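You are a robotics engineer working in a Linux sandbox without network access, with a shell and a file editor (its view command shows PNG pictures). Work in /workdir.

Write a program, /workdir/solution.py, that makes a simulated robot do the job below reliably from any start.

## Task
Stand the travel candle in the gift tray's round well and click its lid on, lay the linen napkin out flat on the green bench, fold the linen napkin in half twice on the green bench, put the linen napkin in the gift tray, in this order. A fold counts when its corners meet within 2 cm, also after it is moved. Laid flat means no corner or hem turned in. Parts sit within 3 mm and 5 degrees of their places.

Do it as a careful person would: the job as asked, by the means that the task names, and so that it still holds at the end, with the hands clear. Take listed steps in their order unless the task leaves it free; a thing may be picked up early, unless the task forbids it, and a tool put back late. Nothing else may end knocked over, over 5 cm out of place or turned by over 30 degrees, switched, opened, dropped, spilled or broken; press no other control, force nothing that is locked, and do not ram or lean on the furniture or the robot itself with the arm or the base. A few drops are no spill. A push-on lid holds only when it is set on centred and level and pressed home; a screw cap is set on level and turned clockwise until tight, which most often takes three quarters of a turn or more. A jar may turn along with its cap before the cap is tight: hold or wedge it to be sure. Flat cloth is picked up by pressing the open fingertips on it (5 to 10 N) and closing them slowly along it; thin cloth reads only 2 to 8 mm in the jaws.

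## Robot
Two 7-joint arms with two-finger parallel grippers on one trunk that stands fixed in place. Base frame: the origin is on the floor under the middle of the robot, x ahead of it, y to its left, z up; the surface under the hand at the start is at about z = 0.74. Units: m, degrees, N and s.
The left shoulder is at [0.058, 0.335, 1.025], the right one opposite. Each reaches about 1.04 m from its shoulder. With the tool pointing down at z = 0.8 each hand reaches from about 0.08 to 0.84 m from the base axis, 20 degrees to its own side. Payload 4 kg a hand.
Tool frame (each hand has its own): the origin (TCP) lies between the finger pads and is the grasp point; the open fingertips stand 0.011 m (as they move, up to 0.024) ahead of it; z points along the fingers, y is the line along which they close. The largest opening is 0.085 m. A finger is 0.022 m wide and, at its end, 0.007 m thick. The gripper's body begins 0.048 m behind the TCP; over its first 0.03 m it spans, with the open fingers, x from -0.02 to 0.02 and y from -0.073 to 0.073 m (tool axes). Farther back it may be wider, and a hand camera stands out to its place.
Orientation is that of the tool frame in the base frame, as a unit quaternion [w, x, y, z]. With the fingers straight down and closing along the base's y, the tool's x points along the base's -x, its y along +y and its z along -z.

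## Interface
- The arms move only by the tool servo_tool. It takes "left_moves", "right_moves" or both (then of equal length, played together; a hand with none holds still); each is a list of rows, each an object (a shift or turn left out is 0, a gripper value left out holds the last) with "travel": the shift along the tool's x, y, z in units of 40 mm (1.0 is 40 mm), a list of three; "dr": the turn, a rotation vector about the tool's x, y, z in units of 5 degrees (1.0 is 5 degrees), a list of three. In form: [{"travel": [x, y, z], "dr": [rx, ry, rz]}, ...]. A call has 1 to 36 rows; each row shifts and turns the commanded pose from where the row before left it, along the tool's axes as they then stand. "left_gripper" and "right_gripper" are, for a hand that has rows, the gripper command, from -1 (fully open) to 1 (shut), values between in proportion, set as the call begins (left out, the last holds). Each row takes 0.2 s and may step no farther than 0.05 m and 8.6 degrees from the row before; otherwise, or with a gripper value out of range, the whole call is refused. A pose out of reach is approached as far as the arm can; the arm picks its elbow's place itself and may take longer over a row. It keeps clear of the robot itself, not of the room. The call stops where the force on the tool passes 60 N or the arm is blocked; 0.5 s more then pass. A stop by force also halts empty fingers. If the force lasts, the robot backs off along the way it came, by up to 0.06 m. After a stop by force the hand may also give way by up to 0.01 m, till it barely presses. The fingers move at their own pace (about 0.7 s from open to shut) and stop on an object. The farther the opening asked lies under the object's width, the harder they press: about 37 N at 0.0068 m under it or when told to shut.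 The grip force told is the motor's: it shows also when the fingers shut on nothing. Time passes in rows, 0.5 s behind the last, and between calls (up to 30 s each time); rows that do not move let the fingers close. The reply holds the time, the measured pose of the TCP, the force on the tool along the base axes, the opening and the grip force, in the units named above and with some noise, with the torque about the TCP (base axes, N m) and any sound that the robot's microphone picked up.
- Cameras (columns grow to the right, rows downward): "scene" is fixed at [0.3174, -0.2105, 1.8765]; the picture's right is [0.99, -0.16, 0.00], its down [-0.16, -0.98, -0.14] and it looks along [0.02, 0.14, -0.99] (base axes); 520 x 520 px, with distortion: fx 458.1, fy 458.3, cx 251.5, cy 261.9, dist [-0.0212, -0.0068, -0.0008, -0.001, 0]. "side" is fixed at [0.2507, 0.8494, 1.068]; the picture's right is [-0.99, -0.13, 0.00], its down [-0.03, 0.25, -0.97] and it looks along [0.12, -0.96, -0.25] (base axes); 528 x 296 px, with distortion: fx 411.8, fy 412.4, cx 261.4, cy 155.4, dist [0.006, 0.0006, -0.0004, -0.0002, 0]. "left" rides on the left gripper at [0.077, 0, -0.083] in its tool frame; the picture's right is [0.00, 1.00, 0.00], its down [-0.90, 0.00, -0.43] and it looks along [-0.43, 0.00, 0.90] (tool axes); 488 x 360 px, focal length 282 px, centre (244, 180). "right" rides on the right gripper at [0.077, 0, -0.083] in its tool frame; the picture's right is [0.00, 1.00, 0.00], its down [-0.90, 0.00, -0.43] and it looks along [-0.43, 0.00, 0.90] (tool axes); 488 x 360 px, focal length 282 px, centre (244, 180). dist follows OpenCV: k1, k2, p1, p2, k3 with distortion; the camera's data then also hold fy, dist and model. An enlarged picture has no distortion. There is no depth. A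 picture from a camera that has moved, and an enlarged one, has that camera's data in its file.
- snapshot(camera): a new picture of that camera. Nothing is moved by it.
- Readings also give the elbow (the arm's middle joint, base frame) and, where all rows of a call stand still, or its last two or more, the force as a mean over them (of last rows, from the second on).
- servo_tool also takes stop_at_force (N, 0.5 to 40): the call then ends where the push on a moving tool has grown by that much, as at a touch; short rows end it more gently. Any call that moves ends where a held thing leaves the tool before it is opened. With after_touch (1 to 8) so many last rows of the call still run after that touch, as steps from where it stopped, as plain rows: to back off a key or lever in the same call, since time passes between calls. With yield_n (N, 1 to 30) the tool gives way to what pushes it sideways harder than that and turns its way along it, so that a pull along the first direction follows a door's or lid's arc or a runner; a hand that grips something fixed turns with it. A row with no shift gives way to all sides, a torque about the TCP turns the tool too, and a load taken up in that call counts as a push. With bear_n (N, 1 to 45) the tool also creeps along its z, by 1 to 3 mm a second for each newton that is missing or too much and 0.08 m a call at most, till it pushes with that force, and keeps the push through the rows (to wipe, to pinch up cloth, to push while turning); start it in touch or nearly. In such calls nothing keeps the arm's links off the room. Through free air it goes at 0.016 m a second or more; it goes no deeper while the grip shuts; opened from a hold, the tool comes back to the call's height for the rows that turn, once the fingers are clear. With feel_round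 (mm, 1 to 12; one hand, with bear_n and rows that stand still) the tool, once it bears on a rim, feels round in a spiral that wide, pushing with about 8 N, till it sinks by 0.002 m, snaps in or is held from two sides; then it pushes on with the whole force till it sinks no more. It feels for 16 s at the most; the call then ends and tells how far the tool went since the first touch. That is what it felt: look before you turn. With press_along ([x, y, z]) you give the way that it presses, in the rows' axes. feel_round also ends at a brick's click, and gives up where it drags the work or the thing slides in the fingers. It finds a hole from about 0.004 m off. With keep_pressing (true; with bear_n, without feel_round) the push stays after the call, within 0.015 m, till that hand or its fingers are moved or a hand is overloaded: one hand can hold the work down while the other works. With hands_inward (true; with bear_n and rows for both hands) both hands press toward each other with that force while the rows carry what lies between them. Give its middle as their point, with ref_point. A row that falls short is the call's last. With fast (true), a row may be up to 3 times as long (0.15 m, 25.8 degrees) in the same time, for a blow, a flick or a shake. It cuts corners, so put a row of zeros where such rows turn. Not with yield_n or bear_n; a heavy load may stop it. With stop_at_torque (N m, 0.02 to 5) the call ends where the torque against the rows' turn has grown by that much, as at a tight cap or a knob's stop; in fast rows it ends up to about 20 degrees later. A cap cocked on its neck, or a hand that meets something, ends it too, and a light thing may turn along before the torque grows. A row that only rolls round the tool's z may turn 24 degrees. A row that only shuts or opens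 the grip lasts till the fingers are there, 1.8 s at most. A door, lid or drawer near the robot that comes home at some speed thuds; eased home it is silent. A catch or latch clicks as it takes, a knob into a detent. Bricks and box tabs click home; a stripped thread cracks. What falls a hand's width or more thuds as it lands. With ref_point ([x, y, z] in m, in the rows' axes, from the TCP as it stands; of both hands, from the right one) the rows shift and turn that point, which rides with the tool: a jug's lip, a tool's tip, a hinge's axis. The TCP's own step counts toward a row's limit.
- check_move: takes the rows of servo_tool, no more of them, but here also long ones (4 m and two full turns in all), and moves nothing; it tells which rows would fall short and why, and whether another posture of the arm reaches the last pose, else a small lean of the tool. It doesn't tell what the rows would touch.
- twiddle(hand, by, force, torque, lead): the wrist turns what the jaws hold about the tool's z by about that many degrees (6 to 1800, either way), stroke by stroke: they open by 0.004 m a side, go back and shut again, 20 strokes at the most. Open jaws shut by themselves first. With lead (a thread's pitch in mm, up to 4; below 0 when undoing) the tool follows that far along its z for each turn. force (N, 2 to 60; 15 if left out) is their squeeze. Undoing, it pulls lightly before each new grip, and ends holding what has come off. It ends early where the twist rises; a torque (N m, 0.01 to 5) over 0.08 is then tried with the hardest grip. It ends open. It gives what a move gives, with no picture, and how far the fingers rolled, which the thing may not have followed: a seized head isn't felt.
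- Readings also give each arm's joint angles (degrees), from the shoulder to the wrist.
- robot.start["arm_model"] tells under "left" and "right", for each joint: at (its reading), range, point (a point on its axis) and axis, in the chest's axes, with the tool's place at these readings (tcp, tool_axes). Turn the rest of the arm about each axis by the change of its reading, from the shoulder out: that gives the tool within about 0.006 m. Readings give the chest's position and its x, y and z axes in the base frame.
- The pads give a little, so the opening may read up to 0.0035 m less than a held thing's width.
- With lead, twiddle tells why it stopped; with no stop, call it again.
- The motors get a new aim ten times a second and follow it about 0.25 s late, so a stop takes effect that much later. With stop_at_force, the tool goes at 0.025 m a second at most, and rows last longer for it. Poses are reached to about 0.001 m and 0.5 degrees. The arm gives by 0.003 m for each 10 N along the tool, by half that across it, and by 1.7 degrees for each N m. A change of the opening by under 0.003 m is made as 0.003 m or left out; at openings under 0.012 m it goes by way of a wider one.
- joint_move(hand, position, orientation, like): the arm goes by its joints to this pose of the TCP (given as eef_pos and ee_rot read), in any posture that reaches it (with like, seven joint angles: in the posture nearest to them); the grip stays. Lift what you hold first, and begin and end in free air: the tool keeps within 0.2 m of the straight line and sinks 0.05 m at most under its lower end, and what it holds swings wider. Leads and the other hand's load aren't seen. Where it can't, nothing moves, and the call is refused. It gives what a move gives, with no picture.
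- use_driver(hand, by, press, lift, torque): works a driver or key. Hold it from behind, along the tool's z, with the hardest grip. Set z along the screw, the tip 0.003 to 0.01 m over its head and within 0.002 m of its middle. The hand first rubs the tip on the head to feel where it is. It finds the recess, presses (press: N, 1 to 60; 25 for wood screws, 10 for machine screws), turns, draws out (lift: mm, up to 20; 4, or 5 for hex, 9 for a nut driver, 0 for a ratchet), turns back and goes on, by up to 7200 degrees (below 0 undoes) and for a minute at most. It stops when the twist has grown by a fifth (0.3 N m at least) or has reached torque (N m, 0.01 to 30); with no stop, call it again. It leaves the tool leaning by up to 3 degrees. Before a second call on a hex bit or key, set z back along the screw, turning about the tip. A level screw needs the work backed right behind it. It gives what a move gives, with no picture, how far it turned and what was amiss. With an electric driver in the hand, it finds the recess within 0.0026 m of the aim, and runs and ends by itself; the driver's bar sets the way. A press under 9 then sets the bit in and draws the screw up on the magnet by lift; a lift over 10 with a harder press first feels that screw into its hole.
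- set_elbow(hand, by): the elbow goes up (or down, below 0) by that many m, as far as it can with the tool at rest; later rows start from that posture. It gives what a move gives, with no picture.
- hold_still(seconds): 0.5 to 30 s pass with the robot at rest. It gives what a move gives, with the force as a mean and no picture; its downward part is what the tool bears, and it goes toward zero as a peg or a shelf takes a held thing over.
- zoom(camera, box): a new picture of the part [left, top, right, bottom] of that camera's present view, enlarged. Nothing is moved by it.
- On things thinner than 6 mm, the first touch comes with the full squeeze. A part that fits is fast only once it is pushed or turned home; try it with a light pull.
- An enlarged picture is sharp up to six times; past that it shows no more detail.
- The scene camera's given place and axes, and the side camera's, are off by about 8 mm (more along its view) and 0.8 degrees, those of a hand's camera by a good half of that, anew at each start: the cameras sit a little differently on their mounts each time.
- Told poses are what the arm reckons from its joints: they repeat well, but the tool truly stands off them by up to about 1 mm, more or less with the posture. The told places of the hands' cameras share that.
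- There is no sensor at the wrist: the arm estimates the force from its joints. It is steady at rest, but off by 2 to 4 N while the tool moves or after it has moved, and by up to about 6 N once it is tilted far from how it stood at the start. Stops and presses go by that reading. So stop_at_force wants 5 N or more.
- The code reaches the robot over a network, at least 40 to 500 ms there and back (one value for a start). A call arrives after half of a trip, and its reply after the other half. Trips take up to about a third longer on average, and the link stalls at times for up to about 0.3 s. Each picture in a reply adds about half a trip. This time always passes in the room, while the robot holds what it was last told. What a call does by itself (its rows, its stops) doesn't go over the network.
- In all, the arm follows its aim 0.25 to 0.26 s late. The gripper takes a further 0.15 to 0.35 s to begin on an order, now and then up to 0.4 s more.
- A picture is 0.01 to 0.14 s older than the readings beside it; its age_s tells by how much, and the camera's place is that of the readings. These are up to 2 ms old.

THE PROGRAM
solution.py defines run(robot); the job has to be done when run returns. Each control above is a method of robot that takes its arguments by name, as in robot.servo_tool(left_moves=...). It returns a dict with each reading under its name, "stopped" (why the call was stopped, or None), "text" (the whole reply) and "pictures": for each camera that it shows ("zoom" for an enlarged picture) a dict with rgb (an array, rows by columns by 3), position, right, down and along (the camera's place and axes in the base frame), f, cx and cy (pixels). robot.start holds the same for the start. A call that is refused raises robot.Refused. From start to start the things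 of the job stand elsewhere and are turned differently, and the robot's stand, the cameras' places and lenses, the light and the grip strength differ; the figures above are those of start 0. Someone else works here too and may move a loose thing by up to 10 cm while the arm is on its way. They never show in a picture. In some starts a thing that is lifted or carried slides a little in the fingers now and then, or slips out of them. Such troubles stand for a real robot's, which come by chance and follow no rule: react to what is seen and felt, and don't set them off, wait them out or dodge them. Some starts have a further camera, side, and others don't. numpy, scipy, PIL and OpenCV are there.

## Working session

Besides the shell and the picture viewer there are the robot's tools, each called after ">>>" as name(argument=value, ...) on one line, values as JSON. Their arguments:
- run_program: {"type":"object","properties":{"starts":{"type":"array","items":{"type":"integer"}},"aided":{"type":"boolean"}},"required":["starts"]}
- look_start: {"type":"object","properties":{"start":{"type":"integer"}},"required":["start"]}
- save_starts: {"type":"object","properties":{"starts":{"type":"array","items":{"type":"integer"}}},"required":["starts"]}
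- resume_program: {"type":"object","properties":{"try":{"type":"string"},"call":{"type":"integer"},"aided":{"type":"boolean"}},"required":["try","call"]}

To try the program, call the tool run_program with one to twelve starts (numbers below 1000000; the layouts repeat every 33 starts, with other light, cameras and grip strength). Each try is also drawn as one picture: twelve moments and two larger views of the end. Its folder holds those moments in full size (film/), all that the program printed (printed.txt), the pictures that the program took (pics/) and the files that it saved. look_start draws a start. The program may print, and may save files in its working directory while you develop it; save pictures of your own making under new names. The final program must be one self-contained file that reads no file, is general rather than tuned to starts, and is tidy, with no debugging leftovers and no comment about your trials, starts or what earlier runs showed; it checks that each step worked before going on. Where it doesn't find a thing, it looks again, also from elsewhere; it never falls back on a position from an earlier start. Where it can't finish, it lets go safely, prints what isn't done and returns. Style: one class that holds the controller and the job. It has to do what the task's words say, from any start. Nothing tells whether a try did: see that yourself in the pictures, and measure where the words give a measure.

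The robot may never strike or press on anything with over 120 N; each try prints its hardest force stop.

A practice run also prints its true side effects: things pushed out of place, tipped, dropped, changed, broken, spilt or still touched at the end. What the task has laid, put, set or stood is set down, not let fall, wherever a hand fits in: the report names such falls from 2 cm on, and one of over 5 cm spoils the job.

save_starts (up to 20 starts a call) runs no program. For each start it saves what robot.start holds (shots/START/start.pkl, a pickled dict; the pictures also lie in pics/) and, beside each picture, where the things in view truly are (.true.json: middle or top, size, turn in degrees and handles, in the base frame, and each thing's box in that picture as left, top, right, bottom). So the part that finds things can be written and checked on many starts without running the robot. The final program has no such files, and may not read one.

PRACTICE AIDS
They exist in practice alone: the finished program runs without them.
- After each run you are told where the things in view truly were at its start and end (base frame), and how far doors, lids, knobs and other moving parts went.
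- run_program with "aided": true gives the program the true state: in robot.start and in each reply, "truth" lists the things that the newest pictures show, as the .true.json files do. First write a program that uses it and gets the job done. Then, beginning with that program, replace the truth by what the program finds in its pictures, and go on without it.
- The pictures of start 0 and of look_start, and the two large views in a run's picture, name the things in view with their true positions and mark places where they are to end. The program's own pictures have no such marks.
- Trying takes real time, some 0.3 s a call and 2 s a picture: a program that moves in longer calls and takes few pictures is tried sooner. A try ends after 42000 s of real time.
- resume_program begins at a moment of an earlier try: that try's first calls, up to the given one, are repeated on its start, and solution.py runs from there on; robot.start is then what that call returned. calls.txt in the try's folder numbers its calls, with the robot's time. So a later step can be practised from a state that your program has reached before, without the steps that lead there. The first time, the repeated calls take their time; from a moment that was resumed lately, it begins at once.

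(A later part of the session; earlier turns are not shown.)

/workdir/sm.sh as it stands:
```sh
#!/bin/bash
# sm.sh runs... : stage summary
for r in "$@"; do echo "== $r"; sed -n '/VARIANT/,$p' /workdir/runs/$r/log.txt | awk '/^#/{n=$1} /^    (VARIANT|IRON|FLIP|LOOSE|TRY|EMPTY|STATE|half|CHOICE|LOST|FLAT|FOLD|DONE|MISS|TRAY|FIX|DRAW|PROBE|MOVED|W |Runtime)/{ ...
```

>>> run_program(starts=[0,2,3,4,5,6,8,9,10,11,12,13], aided=true)

```text
start 0: the program ran to its end; ended at 1186 s after 532 calls; force stops 0; side effects: none; picture: runs/018_start0/film.png
truly, at the start (base frame, m): travel candle middle [0.363, 0.326, 0.76], turned 180.0 degrees; travel candle lid middle [0.359, 0.156, 0.746], turned 144.0 degrees; linen napkin middle [0.574, 0.155, 0.767], its own corners [[0.489, 0.206, 0.744], [0.516, 0.095, 0.741], [0.524, 0.097, 0.741], [0.669, 0.235, 0.741]], 20% lying open; green bench top [0.594, -0.1, 0.74], turned -90.0 degrees; gift tray top [0.482, -0.435, 0.745], turned -90.0 degrees
truly, at the end (base frame, m): travel candle middle [0.339, -0.436, 0.768], turned -180.0 degrees; travel candle lid middle [0.339, -0.436, 0.784], turned 94.0 degrees; linen napkin middle [0.575, 0.003, 0.741], its own corners [[0.421, 0.17, 0.752], [0.679, 0.169, 0.751], [0.676, -0.167, 0.745], [0.413, -0.161, 0.741]], 89% lying open; green bench top [0.594, -0.1, 0.74], turned -90.0 degrees; gift tray top [0.482, -0.435, 0.745], turned -90.0 degrees
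Traceback (most recent call last):
  File "solution.py", line 1497, in run
    _run(r)
    ~~~~^^^
  File "solution.py", line 1426, in run
    napkin = job.spread_napkin(napkin)
  File "solution.py", line 1115, in spread_napkin
    raise RuntimeError('the napkin does not come to lie flat')
RuntimeError: the napkin does not come to lie flat

start 2: the program ran to its end; ended at 1173 s after 529 calls; force stops 0; side effects: none; picture: runs/018_start2/film.png
truly, at the start (base frame, m): travel candle middle [0.353, 0.21, 0.76], turned 171.0 degrees; travel candle lid middle [0.355, 0.299, 0.746], turned 153.0 degrees; linen napkin middle [0.499, 0.081, 0.761], its own corners [[0.392, 0.116, 0.741], [0.439, 0.006, 0.741], [0.476, -0.009, 0.757], [0.62, 0.16, 0.741]], 26% lying open; green bench top [0.544, -0.15, 0.74], turned -90.0 degrees; gift tray top [0.432, -0.485, 0.745], turned -90.0 degrees; gift tray middle [0.399, -0.485, 0.752], turned -90.0 degrees
truly, at the end (base frame, m): travel candle middle [0.289, -0.485, 0.768], turned 121.0 degrees; travel candle lid middle [0.289, -0.485, 0.784], turned 153.0 degrees; linen napkin middle [0.515, 0.001, 0.741], its own corners [[0.352, 0.168, 0.741], [0.621, 0.168, 0.748], [0.624, -0.166, 0.748], [0.353, -0.167, 0.741]], 92% lying open; green bench top [0.544, -0.15, 0.74], turned -90.0 degrees; gift tray top [0.433, -0.485, 0.745], turned -90.0 degrees
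Traceback (most recent call last):
  File "solution.py", line 1497, in run
    _run(r)
    ~~~~^^^
  File "solution.py", line 1426, in run
    napkin = job.spread_napkin(napkin)
  File "solution.py", line 1115, in spread_napkin
    raise RuntimeError('the napkin does not come to lie flat')
RuntimeError: the napkin does not come to lie flat

start 3: the program ran to its end; ended at 1219 s after 549 calls; force stops 0; side effects: none; picture: runs/018_start3/film.png
truly, at the start (base frame, m): travel candle middle [0.489, 0.129, 0.76], turned 151.0 degrees; travel candle lid middle [0.388, 0.188, 0.746], turned -138.0 degrees; linen napkin middle [0.648, 0.233, 0.764], its own corners [[0.562, 0.265, 0.746], [0.607, 0.162, 0.741], [0.609, 0.166, 0.773], [0.731, 0.337, 0.741]], 21% lying open; green bench top [0.644, -0.05, 0.74], turned -90.0 degrees; gift tray top [0.532, -0.385, 0.745], turned -90.0 degrees; gift tray middle [0.499, -0.385, 0.752], turned -90.0 degrees
truly, at the end (base frame, m): travel candle middle [0.389, -0.384, 0.768], turned 100.0 degrees; travel candle lid middle [0.389, -0.384, 0.784], turned 166.0 degrees; linen napkin middle [0.565, 0.003, 0.742], its own corners [[0.399, -0.16, 0.743], [0.665, -0.162, 0.742], [0.683, 0.167, 0.746], [0.412, 0.177, 0.744]], 90% lying open; green bench top [0.644, -0.05, 0.74], turned -90.0 degrees; gift tray top [0.532, -0.385, 0.745], turned -90.0 degrees; gift tray middle [0.499, -0.385, 0.752], turned -90.0 degrees
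Traceback (most recent call last):
  File "solution.py", line 1497, in run
    _run(r)
    ~~~~^^^
  File "solution.py", line 1426, in run
    napkin = job.spread_napkin(napkin)
  File "solution.py", line 1115, in spread_napkin
    raise RuntimeError('the napkin does not come to lie flat')
RuntimeError: the napkin does not come to lie flat

start 4: the program ran to its end; ended at 1186 s after 570 calls; force stops 0; side effects: none; picture: runs/018_start4/film.png
truly, at the start (base frame, m): travel candle middle [0.446, 0.29, 0.76], turned 139.0 degrees; travel candle lid middle [0.265, 0.137, 0.746], turned 127.0 degrees; linen napkin middle [0.51, 0.181, 0.761], its own corners [[0.397, 0.195, 0.741], [0.469, 0.098, 0.741], [0.484, 0.106, 0.747], [0.611, 0.279, 0.741]], 27% lying open; green bench top [0.544, -0.1, 0.74], turned -90.0 degrees; gift tray top [0.432, -0.435, 0.745], turned -90.0 degrees
truly, at the end (base frame, m): travel candle middle [0.288, -0.437, 0.768], turned 123.0 degrees; travel candle lid middle [0.288, -0.437, 0.784], turned 77.0 degrees; linen napkin middle [0.531, -0.003, 0.741], its own corners [[0.692, -0.161, 0.741], [0.377, -0.181, 0.741], [0.354, 0.156, 0.741], [0.69, 0.168, 0.742]], 98% lying open; green bench top [0.544, -0.1, 0.74], turned -90.0 degrees; gift tray top [0.432, -0.436, 0.745], turned -90.0 degrees
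Traceback (most recent call last):
  File "solution.py", line 1497, in run
    _run(r)
    ~~~~^^^
  File "solution.py", line 1426, in run
    napkin = job.spread_napkin(napkin)
  File "solution.py", line 1115, in spread_napkin
    raise RuntimeError('the napkin does not come to lie flat')
RuntimeError: the napkin does not come to lie flat

start 5: the program ran to its end; ended at 1172 s after 596 calls; force stops 0; side effects: none; picture: runs/018_start5/film.png
truly, at the start (base frame, m): travel candle middle [0.568, 0.113, 0.76], turned 24.0 degrees; travel candle lid middle [0.422, 0.201, 0.746], turned -15.0 degrees; linen napkin middle [0.697, 0.3, 0.762], its own corners [[0.602, 0.315, 0.753], [0.67, 0.239, 0.741], [0.683, 0.21, 0.792], [0.754, 0.43, 0.746]], 23% lying open; green bench top [0.694, 0.0, 0.74], turned -90.0 degrees; gift tray top [0.582, -0.335, 0.745], turned -90.0 degrees; gift tray middle [0.549, -0.335, 0.752], turned -90.0 degrees
truly, at the end (base frame, m): travel candle middle [0.438, -0.335, 0.768], turned 21.0 degrees; travel candle lid middle [0.438, -0.335, 0.784], turned -64.0 degrees; linen napkin middle [0.492, 0.018, 0.745], its own corners [[0.426, -0.131, 0.741], [0.421, -0.111, 0.752], [0.406, 0.153, 0.741], [0.424, 0.164, 0.741]], 43% lying open; green bench top [0.694, 0.0, 0.74], turned -90.0 degrees; gift tray top [0.582, -0.335, 0.745], turned -90.0 degrees; gift tray middle [0.549, -0.335, 0.752], turned -90.0 degrees

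start 6: the program ran to its end; ended at 1180 s after 535 calls; force stops 0; side effects: none; picture: runs/018_start6/film.png
truly, at the start (base frame, m): travel candle middle [0.356, 0.125, 0.76], turned 0.0 degrees; travel candle lid middle [0.462, 0.41, 0.746], turned -117.0 degrees; linen napkin middle [0.587, 0.197, 0.764], its own corners [[0.507, 0.243, 0.741], [0.527, 0.138, 0.741], [0.529, 0.118, 0.756], [0.693, 0.272, 0.741]], 19% lying open; green bench top [0.644, -0.05, 0.74], turned -90.0 degrees; gift tray top [0.532, -0.385, 0.745], turned -90.0 degrees; gift tray middle [0.499, -0.385, 0.752], turned -90.0 degrees
truly, at the end (base frame, m): travel candle middle [0.388, -0.386, 0.768], turned -50.0 degrees; travel candle lid middle [0.388, -0.386, 0.784], turned -117.0 degrees; linen napkin middle [0.591, 0.039, 0.743], its own corners [[0.67, 0.106, 0.753], [0.445, 0.156, 0.749], [0.421, -0.11, 0.741], [0.682, -0.127, 0.75]], 76% lying open; green bench top [0.644, -0.05, 0.74], turned -90.0 degrees; gift tray top [0.532, -0.386, 0.745], turned -90.0 degrees; gift tray middle [0.499, -0.386, 0.752], turned -90.0 degrees
Traceback (most recent call last):
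  File "solution.py", line 1497, in run
    _run(r)
    ~~~~^^^
  File "solution.py", line 1426, in run
    napkin = job.spread_napkin(napkin)
  File "solution.py", line 1115, in spread_napkin
    raise RuntimeError('the napkin does not come to lie flat')
RuntimeError: the napkin does not come to lie flat

start 8: the program ran to its end; ended at 1205 s after 583 calls; force stops 0; side effects: none; picture: runs/018_start8/film.png
truly, at the start (base frame, m): travel candle middle [0.393, 0.324, 0.76], turned -44.0 degrees; travel candle lid middle [0.315, 0.14, 0.746], turned 135.0 degrees; linen napkin middle [0.575, 0.312, 0.767], its own corners [[0.475, 0.338, 0.753], [0.548, 0.24, 0.741], [0.557, 0.236, 0.77], [0.631, 0.428, 0.742]], 19% lying open; green bench top [0.594, 0.0, 0.74], turned -90.0 degrees; gift tray top [0.482, -0.335, 0.745], turned -90.0 degrees; gift tray middle [0.449, -0.335, 0.752], turned -90.0 degrees
truly, at the end (base frame, m): travel candle middle [0.338, -0.336, 0.768], turned -44.0 degrees; travel candle lid middle [0.338, -0.336, 0.784], turned 85.0 degrees; linen napkin middle [0.521, 0.006, 0.741], its own corners [[0.359, 0.174, 0.749], [0.626, 0.172, 0.744], [0.628, -0.162, 0.742], [0.357, -0.162, 0.741]], 92% lying open; green bench top [0.594, 0.0, 0.74], turned -90.0 degrees; gift tray top [0.482, -0.335, 0.745], turned -90.0 degrees; gift tray middle [0.449, -0.335, 0.752], turned -90.0 degrees
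Traceback (most recent call last):
  File "solution.py", line 1497, in run
    _run(r)
    ~~~~^^^
  File "solution.py", line 1426, in run
    napkin = job.spread_napkin(napkin)
  File "solution.py", line 1115, in spread_napkin
    raise RuntimeError('the napkin does not come to lie flat')
RuntimeError: the napkin does not come to lie flat

start 9: the program ran to its end; ended at 1220 s after 540 calls; force stops 0; side effects: none; picture: runs/018_start9/film.png
truly, at the start (base frame, m): travel candle middle [0.423, 0.282, 0.76], turned 26.0 degrees; travel candle lid middle [0.418, 0.165, 0.746], turned -78.0 degrees; linen napkin middle [0.646, 0.195, 0.762], its own corners [[0.527, 0.219, 0.742], [0.612, 0.134, 0.741], [0.644, 0.094, 0.741], [0.755, 0.31, 0.741]], 27% lying open; green bench top [0.644, -0.05, 0.74], turned -90.0 degrees; gift tray top [0.532, -0.385, 0.745], turned -90.0 degrees; gift tray middle [0.499, -0.385, 0.752], turned -90.0 degrees
truly, at the end (base frame, m): travel candle middle [0.388, -0.385, 0.768], turned 30.0 degrees; travel candle lid middle [0.388, -0.385, 0.784], turned -127.0 degrees; linen napkin middle [0.526, -0.009, 0.741], its own corners [[0.62, 0.166, 0.744], [0.352, 0.148, 0.741], [0.374, -0.188, 0.741], [0.644, -0.167, 0.749]], 91% lying open; green bench top [0.644, -0.05, 0.74], turned -90.0 degrees; gift tray top [0.532, -0.385, 0.745], turned -90.0 degrees; gift tray middle [0.499, -0.385, 0.752], turned -90.0 degrees
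Traceback (most recent call last):
  File "solution.py", line 1497, in run
    _run(r)
    ~~~~^^^
  File "solution.py", line 1426, in run
    napkin = job.spread_napkin(napkin)
  File "solution.py", line 1115, in spread_napkin
    raise RuntimeError('the napkin does not come to lie flat')
RuntimeError: the napkin does not come to lie flat

start 10: the program ran to its end; ended at 1195 s after 477 calls; force stops 0; side effects: none; picture: runs/018_start10/film.png
truly, at the start (base frame, m): travel candle middle [0.526, 0.217, 0.76], turned 51.0 degrees; travel candle lid middle [0.473, -0.074, 0.746], turned 43.0 degrees; linen napkin middle [0.704, 0.079, 0.765], its own corners [[0.615, 0.118, 0.763], [0.635, 0.014, 0.741], [0.651, 0.006, 0.741], [0.826, 0.136, 0.741]], 21% lying open; green bench top [0.694, -0.2, 0.74], turned -90.0 degrees; gift tray top [0.582, -0.535, 0.745], turned -90.0 degrees; gift tray middle [0.549, -0.535, 0.752], turned -90.0 degrees
truly, at the end (base frame, m): travel candle middle [0.438, -0.535, 0.768], turned 54.0 degrees; travel candle lid middle [0.438, -0.535, 0.784], turned -7.0 degrees; linen napkin middle [0.621, -0.007, 0.743], its own corners [[0.446, 0.147, 0.741], [0.711, 0.165, 0.741], [0.715, -0.136, 0.762], [0.491, -0.187, 0.741]], 81% lying open; green bench top [0.694, -0.2, 0.74], turned -90.0 degrees; gift tray top [0.582, -0.535, 0.745], turned -90.0 degrees
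Traceback (most recent call last):
  File "solution.py", line 1497, in run
    _run(r)
    ~~~~^^^
  File "solution.py", line 1426, in run
    napkin = job.spread_napkin(napkin)
  File "solution.py", line 1115, in spread_napkin
    raise RuntimeError('the napkin does not come to lie flat')
RuntimeError: the napkin does not come to lie flat

start 11: the program ran to its end; ended at 1182 s after 617 calls; force stops 0; side effects: none; picture: runs/018_start11/film.png
truly, at the start (base frame, m): travel candle middle [0.407, 0.175, 0.76], turned 5.0 degrees; travel candle lid middle [0.37, 0.056, 0.746], turned -171.0 degrees; linen napkin middle [0.612, 0.148, 0.76], its own corners [[0.503, 0.16, 0.741], [0.579, 0.078, 0.741], [0.593, 0.055, 0.744], [0.71, 0.26, 0.741]], 27% lying open; green bench top [0.644, -0.1, 0.74], turned -90.0 degrees; gift tray top [0.532, -0.435, 0.745], turned -90.0 degrees; gift tray middle [0.499, -0.435, 0.752], turned -90.0 degrees
truly, at the end (base frame, m): travel candle middle [0.389, -0.435, 0.768], turned -45.0 degrees; travel candle lid middle [0.389, -0.435, 0.784], turned 139.0 degrees; linen napkin middle [0.468, 0.008, 0.746], its own corners [[0.357, 0.119, 0.746], [0.427, -0.146, 0.741], [0.398, -0.129, 0.741], [0.386, 0.143, 0.742]], 43% lying open; green bench top [0.644, -0.1, 0.74], turned -90.0 degrees; gift tray top [0.532, -0.435, 0.745], turned -90.0 degrees

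start 12: the program ran to its end; ended at 1204 s after 543 calls; force stops 0; side effects: none; picture: runs/018_start12/film.png
truly, at the start (base frame, m): travel candle middle [0.268, 0.21, 0.76], turned 13.0 degrees; travel candle lid middle [0.429, 0.365, 0.746], turned 50.0 degrees; linen napkin middle [0.504, 0.223, 0.762], its own corners [[0.413, 0.261, 0.746], [0.471, 0.149, 0.741], [0.48, 0.164, 0.761], [0.593, 0.337, 0.741]], 21% lying open; green bench top [0.544, -0.05, 0.74], turned -90.0 degrees; gift tray top [0.432, -0.385, 0.745], turned -90.0 degrees; gift tray middle [0.399, -0.385, 0.752], turned -90.0 degrees; short pink pillar candle middle [0.802, 0.517, 0.775], turned -75.0 degrees
truly, at the end (base frame, m): travel candle middle [0.288, -0.386, 0.768], turned -36.0 degrees; travel candle lid middle [0.288, -0.386, 0.784], turned 52.0 degrees; linen napkin middle [0.669, 0.02, 0.754], its own corners [[0.577, 0.016, 0.741], [0.563, 0.036, 0.741], [0.637, -0.059, 0.741], [0.632, 0.035, 0.765]], 26% lying open; green bench top [0.544, -0.05, 0.74], turned -90.0 degrees; gift tray top [0.432, -0.385, 0.745], turned -90.0 degrees

start 13: the program ran to its end; ended at 1159 s after 484 calls; force stops 0; side effects: none; picture: runs/018_start13/film.png
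truly, at the start (base frame, m): travel candle middle [0.332, -0.015, 0.76], turned -84.0 degrees; travel candle lid middle [0.39, 0.228, 0.746], turned -68.0 degrees; linen napkin middle [0.552, 0.179, 0.763], its own corners [[0.451, 0.208, 0.75], [0.503, 0.11, 0.741], [0.517, 0.117, 0.741], [0.659, 0.268, 0.741]], 21% lying open; green bench top [0.594, -0.1, 0.74], turned -90.0 degrees; gift tray top [0.482, -0.435, 0.745], turned -90.0 degrees; gift tray middle [0.449, -0.435, 0.752], turned -90.0 degrees
truly, at the end (base frame, m): travel candle middle [0.339, -0.434, 0.768], turned -134.0 degrees; travel candle lid middle [0.339, -0.434, 0.784], turned -123.0 degrees; linen napkin middle [0.575, 0.049, 0.742], its own corners [[0.699, 0.13, 0.756], [0.446, 0.188, 0.751], [0.378, -0.073, 0.742], [0.639, -0.128, 0.747]], 81% lying open; green bench top [0.594, -0.1, 0.74], turned -90.0 degrees; gift tray top [0.482, -0.435, 0.745], turned -90.0 degrees
Traceback (most recent call last):
  File "solution.py", line 1497, in run
    _run(r)
    ~~~~^^^
  File "solution.py", line 1426, in run
    napkin = job.spread_napkin(napkin)
  File "solution.py", line 1115, in spread_napkin
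    raise RuntimeError('the napkin does not come to lie flat')
RuntimeError: the napkin does not come to lie flat
```

```bash
cd /workdir && ./sm.sh 018_start0 018_start2 018_start3 018_start4 018_start5 018_start6
```

```text
== 018_start0
VARIANT 4 .258
 #100 [141,213] h64 a0.019 .2 top78 [114,115,8] C (0,F) W .0028 .002 half .0727 
 #120 [202,274] h92 a0.033 .31 top54 [104] C (0,F) W .0032 .002 half .0921 
 #140 [257,267] h93 a0.053 .48 top44 [86] C (-1,T) FLIP 0 W .0032 .002 half .0918 
 #163 [298,300] h78 a0.076 .69 top32 C (-1,F) FLIP 0 W .002 .0024 half .1497 
 #185 [303,304] h35 a0.083 .75 top32 C (-1,F) FLIP 0 W .0024 .0024 half .155 
 #207 [302,334] h41 a0.093 .84 top32 C (-1,T) FLIP 0 W .002 .0024 half .1589 
 #230 [300,339] h8 a0.099 .89 top11 DRAW -1 
 #242 [306,338] h6 a0.101 .92 top10 IRON right .0347 IRON right .0343 IRON right .0347 IRON right .0342 IRON left .0347 IRON left .0342 IRON left .0355 IRON left .0345 
 #282 [305,337] h7 a0.100 .91 top13 C (-1,F) FLIP 0 W .002 .002 half .1583 
 #305 [300,338] h9 a0.099 .89 top13 DRAW -1 
 #317 [305,337] h6 a0.101 .93 top13 IRON right .034 IRON right .0358 IRON right .0355 IRON left .034 IRON left .0353 IRON left .0351 IRON left .0341 IRON left .0364 
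 #357 [318,337] h19 a0.100 .9 top31 C (-1,F) FLIP 2 W .002 .0024 half .1594 
 #380 [301,338] h6 a0.099 .89 top9 DRAW -1 
 #392 [306,338] h5 a0.102 .93 top9 IRON right .0345 IRON right .0332 IRON right .0341 IRON right .0346 IRON right .0338 IRON left .0334 IRON left .0341 IRON left .0339 
 #432 [304,338] h4 a0.101 .92 top16 C (-1,F) FLIP 0 W .002 .0024 half .1595 
 #455 [303,337] h30 a0.097 .88 top29 DRAW -1 
 #467 [304,337] h9 a0.100 .91 top21 IRON right .0362 IRON right .0367 IRON right .0363 IRON right .0367 IRON left .0364 IRON left .0378 IRON left .0379 IRON left .0393 
 #507 [304,334] h6 a0.099 .9 top22 C (-1,F) FLIP 0 W .002 .002 half .1594 
 #530 [298,339] h7 a0.099 .89 top12 
== 018_start2
VARIANT 7 .208
 #126 [156,248] h57 a0.027 .26 top63 [120,43] C (0,F) W .0088 .0115 half .1049 
 #146 [221,271] h85 a0.041 .38 top37 [125] C (0,T) W .002 .0035 half .1052 
 #166 [228,306] h70 a0.056 .51 top36 C (-1,T) FLIP 0 W .0025 .0025 half .0749 
 #189 [241,303] h75 a0.053 .48 top36 C (1,F) W .008 .002 half .1002 
 #212 [266,292] h104 a0.056 .51 top43 C (-1,T) FLIP 2 W .0027 .002 half .1383 
 #235 [297,326] h42 a0.084 .75 top31 C (-1,F) FLIP 0 W .002 .0025 half .1513 
 #257 [305,331] h39 a0.088 .78 top28 C (-1,T) FLIP 2 W .0025 .0025 half .1538 
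 #280 [300,340] h33 a0.096 .86 top25 DRAW -1 
 #292 [304,337] h38 a0.097 .87 top25 IRON right .0363 IRON right .0709 IRON right .0586 IRON right .0483 IRON left .0387 IRON left .0356 IRON left .0361 IRON left .0389 
 #332 [334,337] h14 a0.108 .97 top14 FLAT W .0025 .0025 
 #349 [176,339] h9 a0.056 .5 top11 [6,2] TRY W66 [(4.0,7),(5.5,21)] [24,29,32,31] [23,36,38,37] x [8,-2,-6,-5] [0,1,2,3] 
 #370 [176,277] h19 a0.044 .4 top43 [21,3] W scoop .002 .0025 
 #395 [175,351] h22 a0.057 .51 top14 [17,39] W scoop .0045 .0088 
 #419 [186,370] h34 a0.059 .54 top25 [45,65] C (-1,F) FLIP 0 W .0035 .0025 half .1606 
 #441 [298,336] h18 a0.094 .86 top23 DRAW -1 
 #453 [302,338] h25 a0.097 .87 top26 IRON right .0377 IRON right .0374 IRON right .0399 IRON left .0463 IRON left .0383 IRON left .0588 IRON left .0409 IRON left .0433 
 #493 [309,335] h16 a0.098 .88 top14 C (-1,F) FLIP 0 W .002 .0025 half .1598 
 #516 [304,339] h8 a0.101 .9 top8 DRAW -1 
 #528 [306,339] h6 a0.101 .92 top8 
== 018_start3
VARIANT 5 .308
 #81 [158,213] h82 a0.022 .21 top64 [113,113,32] C (0,F) W .0041 .0028 half .0774 
 #101 [224,234] h58 a0.033 .32 top41 [115] C (0,T) W .0024 .0036 half .1103 
 #121 [175,312] h94 a0.034 .31 top50 [93,84,118] C (0,F) W .0024 .0032 half .1138 
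 #141 [287,287] h72 a0.065 .59 top34 C (-1,T) FLIP 0 W .002 .002 half .0765 
 #163 [272,335] h111 a0.076 .69 top34 C (-1,T) FLIP 0 W .002 .002 half .1404 
 #186 [296,340] h12 a0.097 .87 top13 DRAW -1 
 #198 [303,341] h8 a0.100 .88 top12 IRON right .0373 IRON right .0367 IRON right .0386 IRON left .0375 IRON left .0386 IRON left .0379 IRON left .0381 IRON left .0397 
 #238 [320,339] h20 a0.101 .9 top14 C (-1,F) FLIP 0 W .0043 .002 half .1432 
 #261 [301,303] h23 a0.086 .77 top22 C (-1,T) FLIP 0 W .0069 .002 half .1376 
 #284 [299,324] h34 a0.089 .8 top21 C (-1,T) FLIP 2 W .0043 .002 half .1441 
 #307 [299,305] h23 a0.087 .78 top27 C (-1,F) FLIP 2 W .0041 .0028 half .1401 
 #329 [288,323] h38 a0.080 .73 top30 C (-1,T) FLIP 0 W .002 .0036 half .124 
 #352 [291,300] h44 a0.081 .73 top31 C (-1,T) FLIP 2 W .002 .0024 half .1363 
 #375 [296,299] h30 a0.081 .74 top36 C (-1,F) FLIP 2 W .0052 .002 half .1509 
 #397 [301,338] h39 a0.091 .82 top30 C (-1,T) FLIP 0 W .0024 .0015 half .158 
 #420 [299,339] h9 a0.099 .91 top11 DRAW -1 
 #432 [305,340] h6 a0.101 .92 top11 IRON right .0343 IRON right .0343 IRON right .0343 IRON right .0357 IRON right .0346 IRON left .0352 IRON left .0345 IRON left .0381 
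 #472 [305,341] h7 a0.101 .92 top11 C (-1,F) FLIP 0 W .002 .002 half .1596 
 #495 [299,341] h7 a0.099 .88 top11 DRAW -1 
 #507 [307,340] h6 a0.101 .9 top11 IRON right .0347 IRON right .0337 IRON right .0333 IRON right .0352 IRON left .034 IRON left .0335 IRON left .0333 IRON left .0349 
 #547 [305,340] h10 a0.100 .9 top9 
== 018_start4
VARIANT 4 .208
 #100 [160,235] h47 a0.028 .27 top65 [121,125,18] C (0,F) W .0043 .0032 half .148 
 #120 [241,304] h133 a0.051 .46 top34 [99] C (-1,F) FLIP 0 W .0025 .004 half .1597 
 #143 [306,337] h10 a0.099 .9 top10 DRAW -1 
 #155 [307,339] h10 a0.100 .92 top9 IRON right .0357 IRON right .034 IRON right .0346 IRON right .0378 IRON left .0359 IRON left .0337 IRON left .0352 IRON left .0369 
 #195 [306,339] h8 a0.100 .92 top8 C (-1,F) FLIP 0 W .0025 .0025 half .1589 
 #218 [300,339] h6 a0.099 .91 top9 DRAW -1 
 #230 [304,337] h5 a0.101 .92 top9 IRON right .0357 IRON right .0357 IRON right .0365 IRON right .0357 IRON right .0351 IRON left .0352 IRON left .0375 IRON left .0356 
 #270 [307,336] h13 a0.098 .89 top13 C (-1,F) FLIP 0 W .0022 .0022 half .1596 
 #293 [304,339] h9 a0.100 .91 top10 DRAW -1 
 #305 [306,340] h5 a0.101 .92 top4 IRON right .0343 IRON right .0334 IRON right .0339 IRON right .0359 IRON left .0344 IRON left .0339 IRON left .0337 IRON left .0352 
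 #345 [306,338] h5 a0.101 .92 top4 C (-1,F) FLIP 0 W .0022 .0025 half .1587 
 #368 [301,339] h7 a0.100 .91 top8 DRAW -1 
 #380 [304,339] h6 a0.101 .92 top7 IRON right .036 IRON right .0357 IRON right .0353 IRON right .0353 IRON left .035 IRON left .035 IRON left .0367 IRON left .0365 
 #420 [305,338] h9 a0.100 .91 top13 C (-1,F) FLIP 0 W .0025 .0022 half .1585 
 #443 [302,339] h5 a0.100 .91 top6 DRAW -1 
 #455 [307,337] h5 a0.102 .92 top6 IRON right .0326 IRON right .0326 IRON right .0329 IRON right .0353 IRON left .0347 IRON left .0319 IRON left .0352 IRON left .0328 
 #495 [308,339] h6 a0.102 .92 top6 C (-1,F) FLIP 0 W .0025 .0025 half .1588 
 #518 [301,339] h6 a0.100 .91 top14 DRAW -1 
 #530 [305,338] h4 a0.101 .92 top14 IRON right .0354 IRON right .0354 IRON right .035 IRON right .0355 IRON left .0347 IRON left .0343 IRON left .0359 IRON left .0351 
 #570 [336,337] h14 a0.109 .98 top15 
== 018_start5
VARIANT 7 .356
 #111 [171,213] h47 a0.025 .23 top65 [103,138,60] C (0,F) W .0015 .0048 half .1013 
 #131 [223,306] h107 a0.042 .38 top50 [116,127] C (0,F) W .0036 .002 half .1483 
 #151 [252,311] h61 a0.062 .56 top33 C (-1,T) FLIP 0 W .002 .002 half .1058 
 #174 [324,325] h50 a0.086 .77 top29 C (1,F) W .0036 .002 half .1401 
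 #196 [337,339] h16 a0.110 .97 top20 DRAW -1 
 #208 [339,341] h17 a0.111 .98 top18 FLAT W .0024 .002 
 #225 [173,336] h9 a0.056 .5 top10 [7,2] TRY W66 [(3.2,10),(4.1,11)] [30,34,33,34] [36,40,40,41] x [-3,-7,-4,-4] [1,2,0,3] 
 #246 [172,261] h11 a0.043 .39 top44 [7,7] W scoop .0043 .0041 
 #271 [165,335] h14 a0.052 .49 top17 [7,2] TRY P16 [(2.4,11),(3.2,16)] [16,21,25,26] [33,41,28,30] x [-10,-19,-9,-10] [1,2,0,3] 
 #290 [173,291] h15 a0.046 .42 top43 [7,11] W scoop .0032 .0036 
 #314 [166,338] h11 a0.054 .51 top13 [9,1] TRY D35 [(2.0,38),(3.6,10)] [20,33,15,21] [47,61,41,47] x [-9,-23,-7,-5] [1,2,0,3] 
 #342 [171,268] h18 a0.042 .38 top46 [8,19] W scoop .0032 .002 
 #367 [166,334] h16 a0.053 .48 top19 [9,1] TRY W80 [(3.6,9),(2.8,38)] [32,35,39,38] [38,42,40,40] x [-8,-10,-9,-8] [1,2,0,3] 
 #390 [169,272] h19 a0.043 .4 top48 [9,3] W scoop .0041 .0024 
 #414 [174,342] h32 a0.054 .49 top21 [23,30] W scoop .0028 .0024 
 #439 [169,346] h33 a0.053 .48 top31 [27,27] C (-1,F) FLIP 0 W .008 .0036 half .2269 
 #463 [243,454] h157 a0.057 .53 top27 [71] C (-1,F) FLIP 2 W .002 .002 half .1337 
 #486 [281,337] h33 a0.085 .76 top29 C (-1,T) FLIP 0 W .0028 .0024 half .1561 
 #509 [301,341] h30 a0.097 .86 top18 DRAW -1 
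 #521 [304,341] h34 a0.098 .87 top18 IRON right .0354 IRON right .0385 IRON right .0364 IRON right .0397 IRON right .0361 IRON left .0504 IRON left .0559 IRON left .0663 
 #561 [339,339] h14 a0.111 .99 top12 FLAT W .002 .002 
 #579 [171,341] h6 a0.056 .5 top12 [16,7] TRY FLAT [(2.8,31),(2.0,32)] [19,5,11,19] [38,20,21,29] x [-3,11,12,5] [2,3,0,1] 
== 018_start6
VARIANT 6 .306
 #95 [152,204] h68 a0.020 .19 top83 [107,128,25] C (0,F) W .0024 .0029 half .0921 
 #115 [226,278] h77 a0.043 .38 top43 [111] C (0,F) W .0016 .0032 half .1172 
 #135 [329,334] h134 a0.084 .75 top32 C (-1,F) FLIP 0 W .0019 .0019 half .1582 
 #158 [298,344] h18 a0.094 .84 top17 C (-1,T) FLIP 0 W .0019 .0024 half .1585 
 #181 [300,340] h8 a0.100 .89 top8 DRAW -1 
 #193 [306,340] h5 a0.102 .9 top8 IRON right .0353 IRON right .0337 IRON right .0337 IRON left .0335 IRON left .0339 IRON left .0335 IRON left .0341 IRON left .0342 
 #233 [305,340] h14 a0.099 .88 top17 C (-1,F) FLIP 0 W .0019 .0019 half .1549 
 #256 [293,336] h22 a0.093 .84 top24 DRAW -1 
 #268 [304,339] h31 a0.097 .86 top23 IRON right .041 IRON right .0634 IRON right .0386 IRON right .0517 IRON right .0478 IRON left .0432 IRON left .0379 IRON left .0366 
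 #308 [337,341] h17 a0.109 .97 top18 FLAT W .0024 .0019 
 #325 [175,342] h10 a0.056 .51 top13 [7,11] TRY SOFT [(3.2,10),(1.9,39)] [19,17,20,33] [40,35,32,43] x [-8,-4,-5,-8] [2,3,0,1] 
 #348 [174,274] h10 a0.045 .41 top16 [18,9] W scoop .0019 .0019 
 #373 [171,346] h20 a0.056 .5 top18 [13,23] TRY W66 [(10.8,42),(9.2,40)] [28,23,33,33] [34,27,31,32] x [-10,-4,-5,-5] [2,3,0,1] 
 #394 [171,283] h10 a0.046 .42 top41 [14,16] W scoop .0019 .0065 
 #419 [169,351] h22 a0.055 .5 top23 [20,30] W scoop .0024 .0024 
 #444 [184,360] h29 a0.058 .52 top26 [33,49] C (-1,F) FLIP 0 W .0029 .0024 half .1618 
 #466 [234,366] h106 a0.055 .5 top36 [81] C (-1,T) FLIP 2 W .0019 .0019 half .0956 
 #489 [299,308] h138 a0.067 .6 top29 C (-1,F) FLIP 0 W .0043 .0019 half .1438 
 #511 [293,303] h33 a0.081 .72 top22 C (-1,T) FLIP 0 W .0024 .0024 half .1244 
 #534 [298,302] h27 a0.085 .76 top20 
```

```bash
cd /workdir && ./sm.sh 018_start8 018_start9 018_start10 018_start11 018_start12 018_start13
```

```text
== 018_start8
VARIANT 1 .258
 #99 [146,208] h65 a0.019 .19 top80 [123,132,31] C (0,F) W .006 .0015 half .1189 
 #119 [244,265] h66 a0.048 .43 top37 C (0,F) W .0032 .002 half .0865 
 #139 [252,252] h57 a0.051 .46 top37 [144,125,134] C (-1,T) FLIP 2 W .0028 .002 half .0822 
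 #162 [245,300] h67 a0.056 .5 top45 [116] C (-1,F) FLIP 0 W .0024 .0041 half .1429 
 #185 [300,301] h87 a0.071 .64 top24 C (-1,F) FLIP 0 W .0028 .002 half .152 
 #207 [290,336] h21 a0.089 .79 top35 C (-1,T) FLIP 0 W .0024 .002 half .1572 
 #230 [304,340] h8 a0.101 .87 top9 DRAW -1 
 #242 [307,340] h5 a0.103 .9 top8 IRON right .0338 IRON right .0339 IRON right .0319 IRON right .0329 IRON right .0323 IRON left .0333 IRON left .0326 IRON left .0327 
 #282 [308,340] h7 a0.102 .9 top14 C (-1,F) FLIP 0 W .002 .002 half .1599 
 #305 [301,340] h7 a0.101 .89 top13 DRAW -1 
 #317 [307,340] h6 a0.102 .92 top13 IRON right .035 IRON right .0324 IRON right .0333 IRON right .0336 IRON left .0334 IRON left .0325 IRON left .035 IRON left .0324 
 #357 [313,341] h14 a0.101 .9 top40 C (-1,F) FLIP 0 W .002 .0024 half .1576 
 #380 [302,342] h7 a0.101 .88 top9 DRAW -1 
 #392 [307,341] h6 a0.103 .9 top6 IRON right .0334 IRON right .0339 IRON right .0321 IRON right .0328 IRON left .0336 IRON left .032 IRON left .0322 IRON left .0323 
 #432 [307,340] h4 a0.103 .9 top6 C (-1,F) FLIP 0 W .002 .002 half .1595 
 #455 [302,340] h9 a0.100 .88 top17 DRAW -1 
 #467 [306,340] h7 a0.102 .92 top17 IRON right .0337 IRON right .035 IRON right .0337 IRON right .0347 IRON left .0335 IRON left .033 IRON left .0332 IRON left .0348 
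 #507 [309,340] h16 a0.100 .9 top32 C (-1,F) FLIP 0 W .002 .002 half .1578 
 #530 [303,340] h9 a0.100 .88 top12 DRAW -1 
 #542 [307,340] h5 a0.103 .92 top9 IRON right .0333 IRON right .032 IRON right .033 IRON right .032 IRON left .0326 IRON left .032 IRON left .0327 IRON left .0321 
 #582 [307,340] h5 a0.103 .92 top9 
== 018_start9
VARIANT 5 .308
 #99 [169,271] h73 a0.030 .27 top68 [120,51] C (0,F) W .0021 .0012 half .1012 
 #119 [234,317] h77 a0.056 .5 top42 [97] C (-1,F) FLIP 0 W .0027 .0021 half .1209 
 #142 [270,298] h72 a0.062 .56 top26 C (-1,F) FLIP 0 W .0021 .0024 half .1511 
 #165 [306,334] h37 a0.093 .83 top26 C (-1,T) FLIP 0 W .0021 .0021 half .1582 
 #188 [299,340] h10 a0.098 .88 top16 DRAW -1 
 #200 [304,338] h6 a0.101 .91 top12 IRON right .0365 IRON right .0365 IRON right .0354 IRON right .0348 IRON left .0357 IRON left .0347 IRON left .0383 IRON left .0362 
 #240 [304,336] h15 a0.098 .89 top19 C (-1,F) FLIP 0 W .0024 .0021 half .1597 
 #263 [303,340] h7 a0.101 .91 top8 DRAW -1 
 #275 [307,340] h5 a0.102 .9 top8 IRON right .0331 IRON right .0325 IRON right .0321 IRON right .0332 IRON left .0324 IRON left .0327 IRON left .0339 IRON left .0329 
 #315 [307,341] h6 a0.102 .9 top8 C (-1,F) FLIP 0 W .0021 .0024 half .1593 
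 #338 [303,339] h8 a0.100 .89 top11 DRAW -1 
 #350 [307,339] h5 a0.102 .91 top10 IRON right .0346 IRON right .0325 IRON right .0338 IRON right .0347 IRON left .0354 IRON left .0324 IRON left .0324 IRON left .0345 
 #390 [304,339] h5 a0.101 .91 top10 C (-1,F) FLIP 0 W .0024 .0021 half .1594 
 #413 [301,340] h6 a0.100 .9 top8 DRAW -1 
 #425 [307,340] h5 a0.102 .9 top8 IRON right .0336 IRON right .0328 IRON right .0328 IRON right .0327 IRON left .0326 IRON left .0328 IRON left .0333 IRON left .0341 
 #465 [306,339] h6 a0.102 .91 top8 C (-1,F) FLIP 0 W .0021 .0024 half .1593 
 #488 [305,339] h7 a0.101 .91 top8 DRAW -1 
 #500 [307,339] h6 a0.101 .91 top7 IRON right .0337 IRON right .0346 IRON right .0334 IRON right .0343 IRON right .0353 IRON left .0333 IRON left .0346 IRON left .033 
 #540 [305,340] h5 a0.101 .91 top9 
== 018_start10
VARIANT 0 .356
 #100 [135,220] h72 a0.020 .21 top69 [108,120,18] C (0,F) W .0025 .004 half .0904 
 #120 [241,303] h48 a0.057 .51 top36 [134] C (-1,T) FLIP 0 W .0027 .0025 half .0896 
 #143 [267,307] h57 a0.070 .63 top33 C (-1,F) FLIP 0 W .0025 .004 half .1445 
 #166 [298,304] h57 a0.077 .7 top34 C (-1,T) FLIP 0 W .0025 .0032 half .1137 
 #189 [284,301] h42 a0.079 .7 top29 C (-1,T) FLIP 2 W .0025 .0032 half .1509 
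 #212 [298,304] h42 a0.077 .69 top34 C (-1,T) FLIP 2 W .0025 .0025 half .1186 
 #235 [297,301] h45 a0.083 .74 top29 C (-1,F) FLIP 0 W .0053 .0025 half .1355 
 #257 [287,302] h54 a0.072 .66 top33 C (-1,F) FLIP 0 W .0032 .0027 half .1569 
 #279 [301,332] h43 a0.088 .78 top38 C (-1,T) FLIP 0 W .0025 .004 half .1453 
 #302 [300,339] h9 a0.099 .89 top10 DRAW -1 
 #314 [308,340] h7 a0.102 .92 top10 IRON right .0338 IRON right .032 IRON right .0342 IRON left .0311 IRON left .0341 IRON left .0322 IRON left .0354 IRON left .0319 
 #354 [314,338] h14 a0.102 .91 top13 C (-1,F) FLIP 0 W .0027 .0025 half .1558 
 #377 [302,313] h22 a0.088 .8 top22 C (-1,T) FLIP 0 W .0035 .0032 half .1378 
 #400 [302,339] h46 a0.096 .85 top31 DRAW -1 
 #412 [304,338] h49 a0.098 .87 top31 IRON right .0363 IRON right .0358 IRON right .0356 IRON right .0361 IRON left .0372 IRON left .0497 IRON left .0749 IRON left .0358 
 #452 [303,340] h17 a0.101 .9 top32 C (-1,F) FLIP 0 W .0025 .0085 half .1522 
 #474 [301,337] h31 a0.091 .81 top24 
== 018_start11
VARIANT 1 .308
 #84 [160,237] h50 a0.029 .27 top67 [112,138,27] C (0,F) W .0023 .0041 half .1829 
 #103 [253,320] h124 a0.055 .47 top43 [77] C (-1,F) FLIP 0 W .0023 .0043 half .1509 
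 #126 [295,326] h74 a0.076 .68 top20 C (-1,T) FLIP 0 W .0023 .0032 half .1165 
 #149 [300,324] h61 a0.086 .77 top22 C (-1,F) FLIP 0 W .0023 .0023 half .1427 
 #171 [307,328] h51 a0.085 .76 top30 C (-1,T) FLIP 2 W .0023 .0023 half .1414 
 #194 [304,339] h29 a0.096 .85 top22 DRAW -1 
 #206 [307,341] h34 a0.098 .87 top28 IRON right .0355 IRON right .0336 IRON right .0338 IRON right .0379 IRON left .0499 IRON left .0651 IRON left .0353 IRON left .0361 
 #246 [334,341] h32 a0.102 .91 top19 FLAT W .0029 .0023 
 #264 [170,336] h20 a0.055 .51 top26 [4,24] TRY D35 [(2.9,25),(2.9,11)] [16,17,19,40] [38,41,43,67] x [-6,-5,-21,-30] [0,3,1,2] 
 #292 [181,271] h23 a0.043 .38 top44 [2,41] W scoop .0029 .0075 
 #317 [172,337] h28 a0.053 .48 top32 [30,34] TRY W80 [(2.9,25),(3.2,25)] [35,35,34,37] [37,37,37,39] x [2,3,-4,-4] [0,3,1,2] 
 #339 [178,265] h23 a0.042 .38 top32 [29,34] W scoop .0061 .0072 
 #364 [172,339] h20 a0.055 .5 top29 [21,31] TRY FLAT [(3.2,7),(4.1,25)] [18,15,22,29] [30,22,36,42] x [2,-1,-9,-8] [0,3,1,2] 
 #384 [175,277] h20 a0.044 .4 top41 [14,34] W scoop .0029 .0032 
 #409 [179,337] h14 a0.055 .5 top24 [38,22] TRY D60 [(2.3,5),(2.0,25)] [9,17,15,15] [28,34,33,36] x [8,-2,0,1] [0,3,1,2] 
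 #435 [178,277] h20 a0.044 .4 top39 [28,22] W scoop .002 .0041 
 #460 [182,346] h23 a0.056 .5 top18 [39,22] TRY P30 [(8.1,24),(87.9,0)] [14,17,24,25] [10,25,23,24] x [7,-5,-5,-8] [0,3,1,2] 
 #479 [173,293] h19 a0.047 .43 top36 [23,26] W scoop .0064 .0023 
 #504 [183,348] h23 a0.056 .5 top18 [39,33] TRY SOFT [(6.7,4),(11.9,24)] [19,19,18,21] [37,37,38,42] x [-1,-2,-16,-10] [0,3,1,2] 
 #526 [182,274] h23 a0.045 .4 top34 [39,30] W scoop .0052 .002 
 #551 [182,348] h23 a0.056 .51 top17 [40,28] TRY W66 [(2.9,24),(6.7,19)] [42,38,36,36] [48,40,31,28] x [-16,-15,7,8] [0,3,1,2] 
 #572 [185,281] h24 a0.045 .4 top36 [46,27] W scoop .002 .0081 
 #597 [183,349] h28 a0.056 .5 top19 [42,32] TRY P16 [(2.3,11),(4.3,4)] [17,17,17,22] [44,43,17,21] x [-10,-15,6,7] [0,3,1,2] 
== 018_start12
VARIANT 3 .208
 #95 [174,212] h87 a0.025 .21 top64 [126,119,27] C (0,F) W .0019 .0028 half .1078 
 #115 [252,279] h56 a0.057 .51 top29 C (-1,T) FLIP 0 W .0028 .0025 half .1528 
 #137 [284,341] h13 a0.092 .84 top17 DRAW -1 
 #149 [287,342] h15 a0.094 .84 top17 IRON right .0542 IRON right .0599 IRON right .0551 IRON right .0523 IRON right .0568 IRON left .0543 IRON left .0522 IRON left .0525 
 #189 [304,337] h12 a0.099 .9 top17 C (-1,F) FLIP 0 W .0019 .0019 half .1598 
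 #212 [299,339] h9 a0.099 .89 top8 DRAW -1 
 #224 [303,341] h7 a0.101 .9 top5 IRON right .0376 IRON right .0366 IRON right .0365 IRON right .0372 IRON left .0371 IRON left .0362 IRON left .0362 IRON left .0364 
 #264 [305,339] h6 a0.101 .9 top5 C (-1,F) FLIP 0 W .0028 .0019 half .1391 
 #287 [285,301] h49 a0.074 .68 top38 C (-1,F) FLIP 0 W .0025 .0025 half .1524 
 #309 [300,334] h35 a0.089 .8 top26 C (-1,T) FLIP 0 W .0019 .0019 half .1588 
 #332 [303,340] h25 a0.100 .88 top32 DRAW -1 
 #344 [306,339] h6 a0.101 .9 top13 IRON right .0335 IRON right .0348 IRON right .0341 IRON right .0346 IRON left .0346 IRON left .0353 IRON left .0335 IRON left .0368 
 #384 [306,338] h6 a0.101 .9 top13 C (-1,F) FLIP 0 W .0019 .0025 half .1431 
 #407 [298,304] h26 a0.084 .76 top42 C (-1,T) FLIP 0 W .0019 .0025 half .1395 
 #430 [299,337] h36 a0.096 .86 top21 DRAW -1 
 #442 [306,339] h41 a0.099 .88 top21 IRON right .035 IRON right .0651 IRON right .0352 IRON right .0472 IRON right .0344 IRON right .0343 IRON left .0337 IRON left .0346 
 #482 [337,338] h12 a0.110 .99 top8 FLAT W .0019 .0056 
 #499 [174,340] h8 a0.056 .51 top12 [4,7] TRY FLAT [(3.1,37),(1.9,37)] [21,17,23,24] [40,28,26,28] x [-11,1,6,7] [0,1,2,3] 
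 #519 [174,289] h10 a0.048 .43 top37 [18,6] W scoop .0077 .0037 LOST 
== 018_start13
VARIANT 5 .258
 #79 [160,226] h73 a0.023 .21 top60 [111,113,16] C (0,F) W .0077 .0066 half .109 
 #99 [300,314] h56 a0.080 .72 top31 C (-1,T) FLIP 0 W .0024 .0032 half .1407 
 #121 [299,346] h41 a0.092 .81 top28 C (-1,F) FLIP 0 W .0024 .0024 half .1541 
 #144 [303,331] h26 a0.093 .84 top23 C (-1,T) FLIP 2 W .0024 .0024 half .1575 
 #167 [303,341] h34 a0.099 .89 top35 DRAW -1 
 #179 [305,341] h33 a0.099 .89 top35 IRON right .0352 IRON right .0348 IRON right .0353 IRON left .0347 IRON left .0455 IRON left .0354 IRON left .0648 IRON left .0359 
 #219 [305,340] h6 a0.101 .91 top17 C (-1,F) FLIP 0 W .0024 .0024 half .1586 
 #242 [304,341] h14 a0.100 .9 top12 DRAW -1 
 #254 [306,340] h10 a0.101 .92 top12 IRON right .0339 IRON right .0338 IRON right .0349 IRON left .0341 IRON left .0345 IRON left .0348 IRON left .0371 IRON left .0339 
 #294 [304,341] h14 a0.099 .89 top14 C (-1,F) FLIP 0 W .0021 .0028 half .1472 
 #316 [299,306] h12 a0.086 .77 top18 C (-1,T) FLIP 0 W .0024 .0024 half .1388 
 #339 [304,306] h9 a0.089 .8 top33 C (-1,T) FLIP 2 W .0021 .0028 half .152 
 #362 [299,317] h20 a0.086 .77 top32 C (-1,T) FLIP 2 W .0024 .0032 half .1429 
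 #385 [302,335] h42 a0.094 .83 top26 C (-1,F) FLIP 0 W .0046 .0024 half .1459 
 #407 [305,306] h25 a0.087 .78 top24 C (-1,T) FLIP 0 W .0024 .0024 half .1313 
 #430 [302,335] h53 a0.095 .85 top27 DRAW -1 
 #442 [304,338] h55 a0.096 .87 top26 IRON right .0361 IRON right .0356 IRON right .036 IRON left .0422 IRON left .0523 IRON left .0365 IRON left .0782 IRON left .0373 
 #482 [306,312] h18 a0.089 .81 top34 
```

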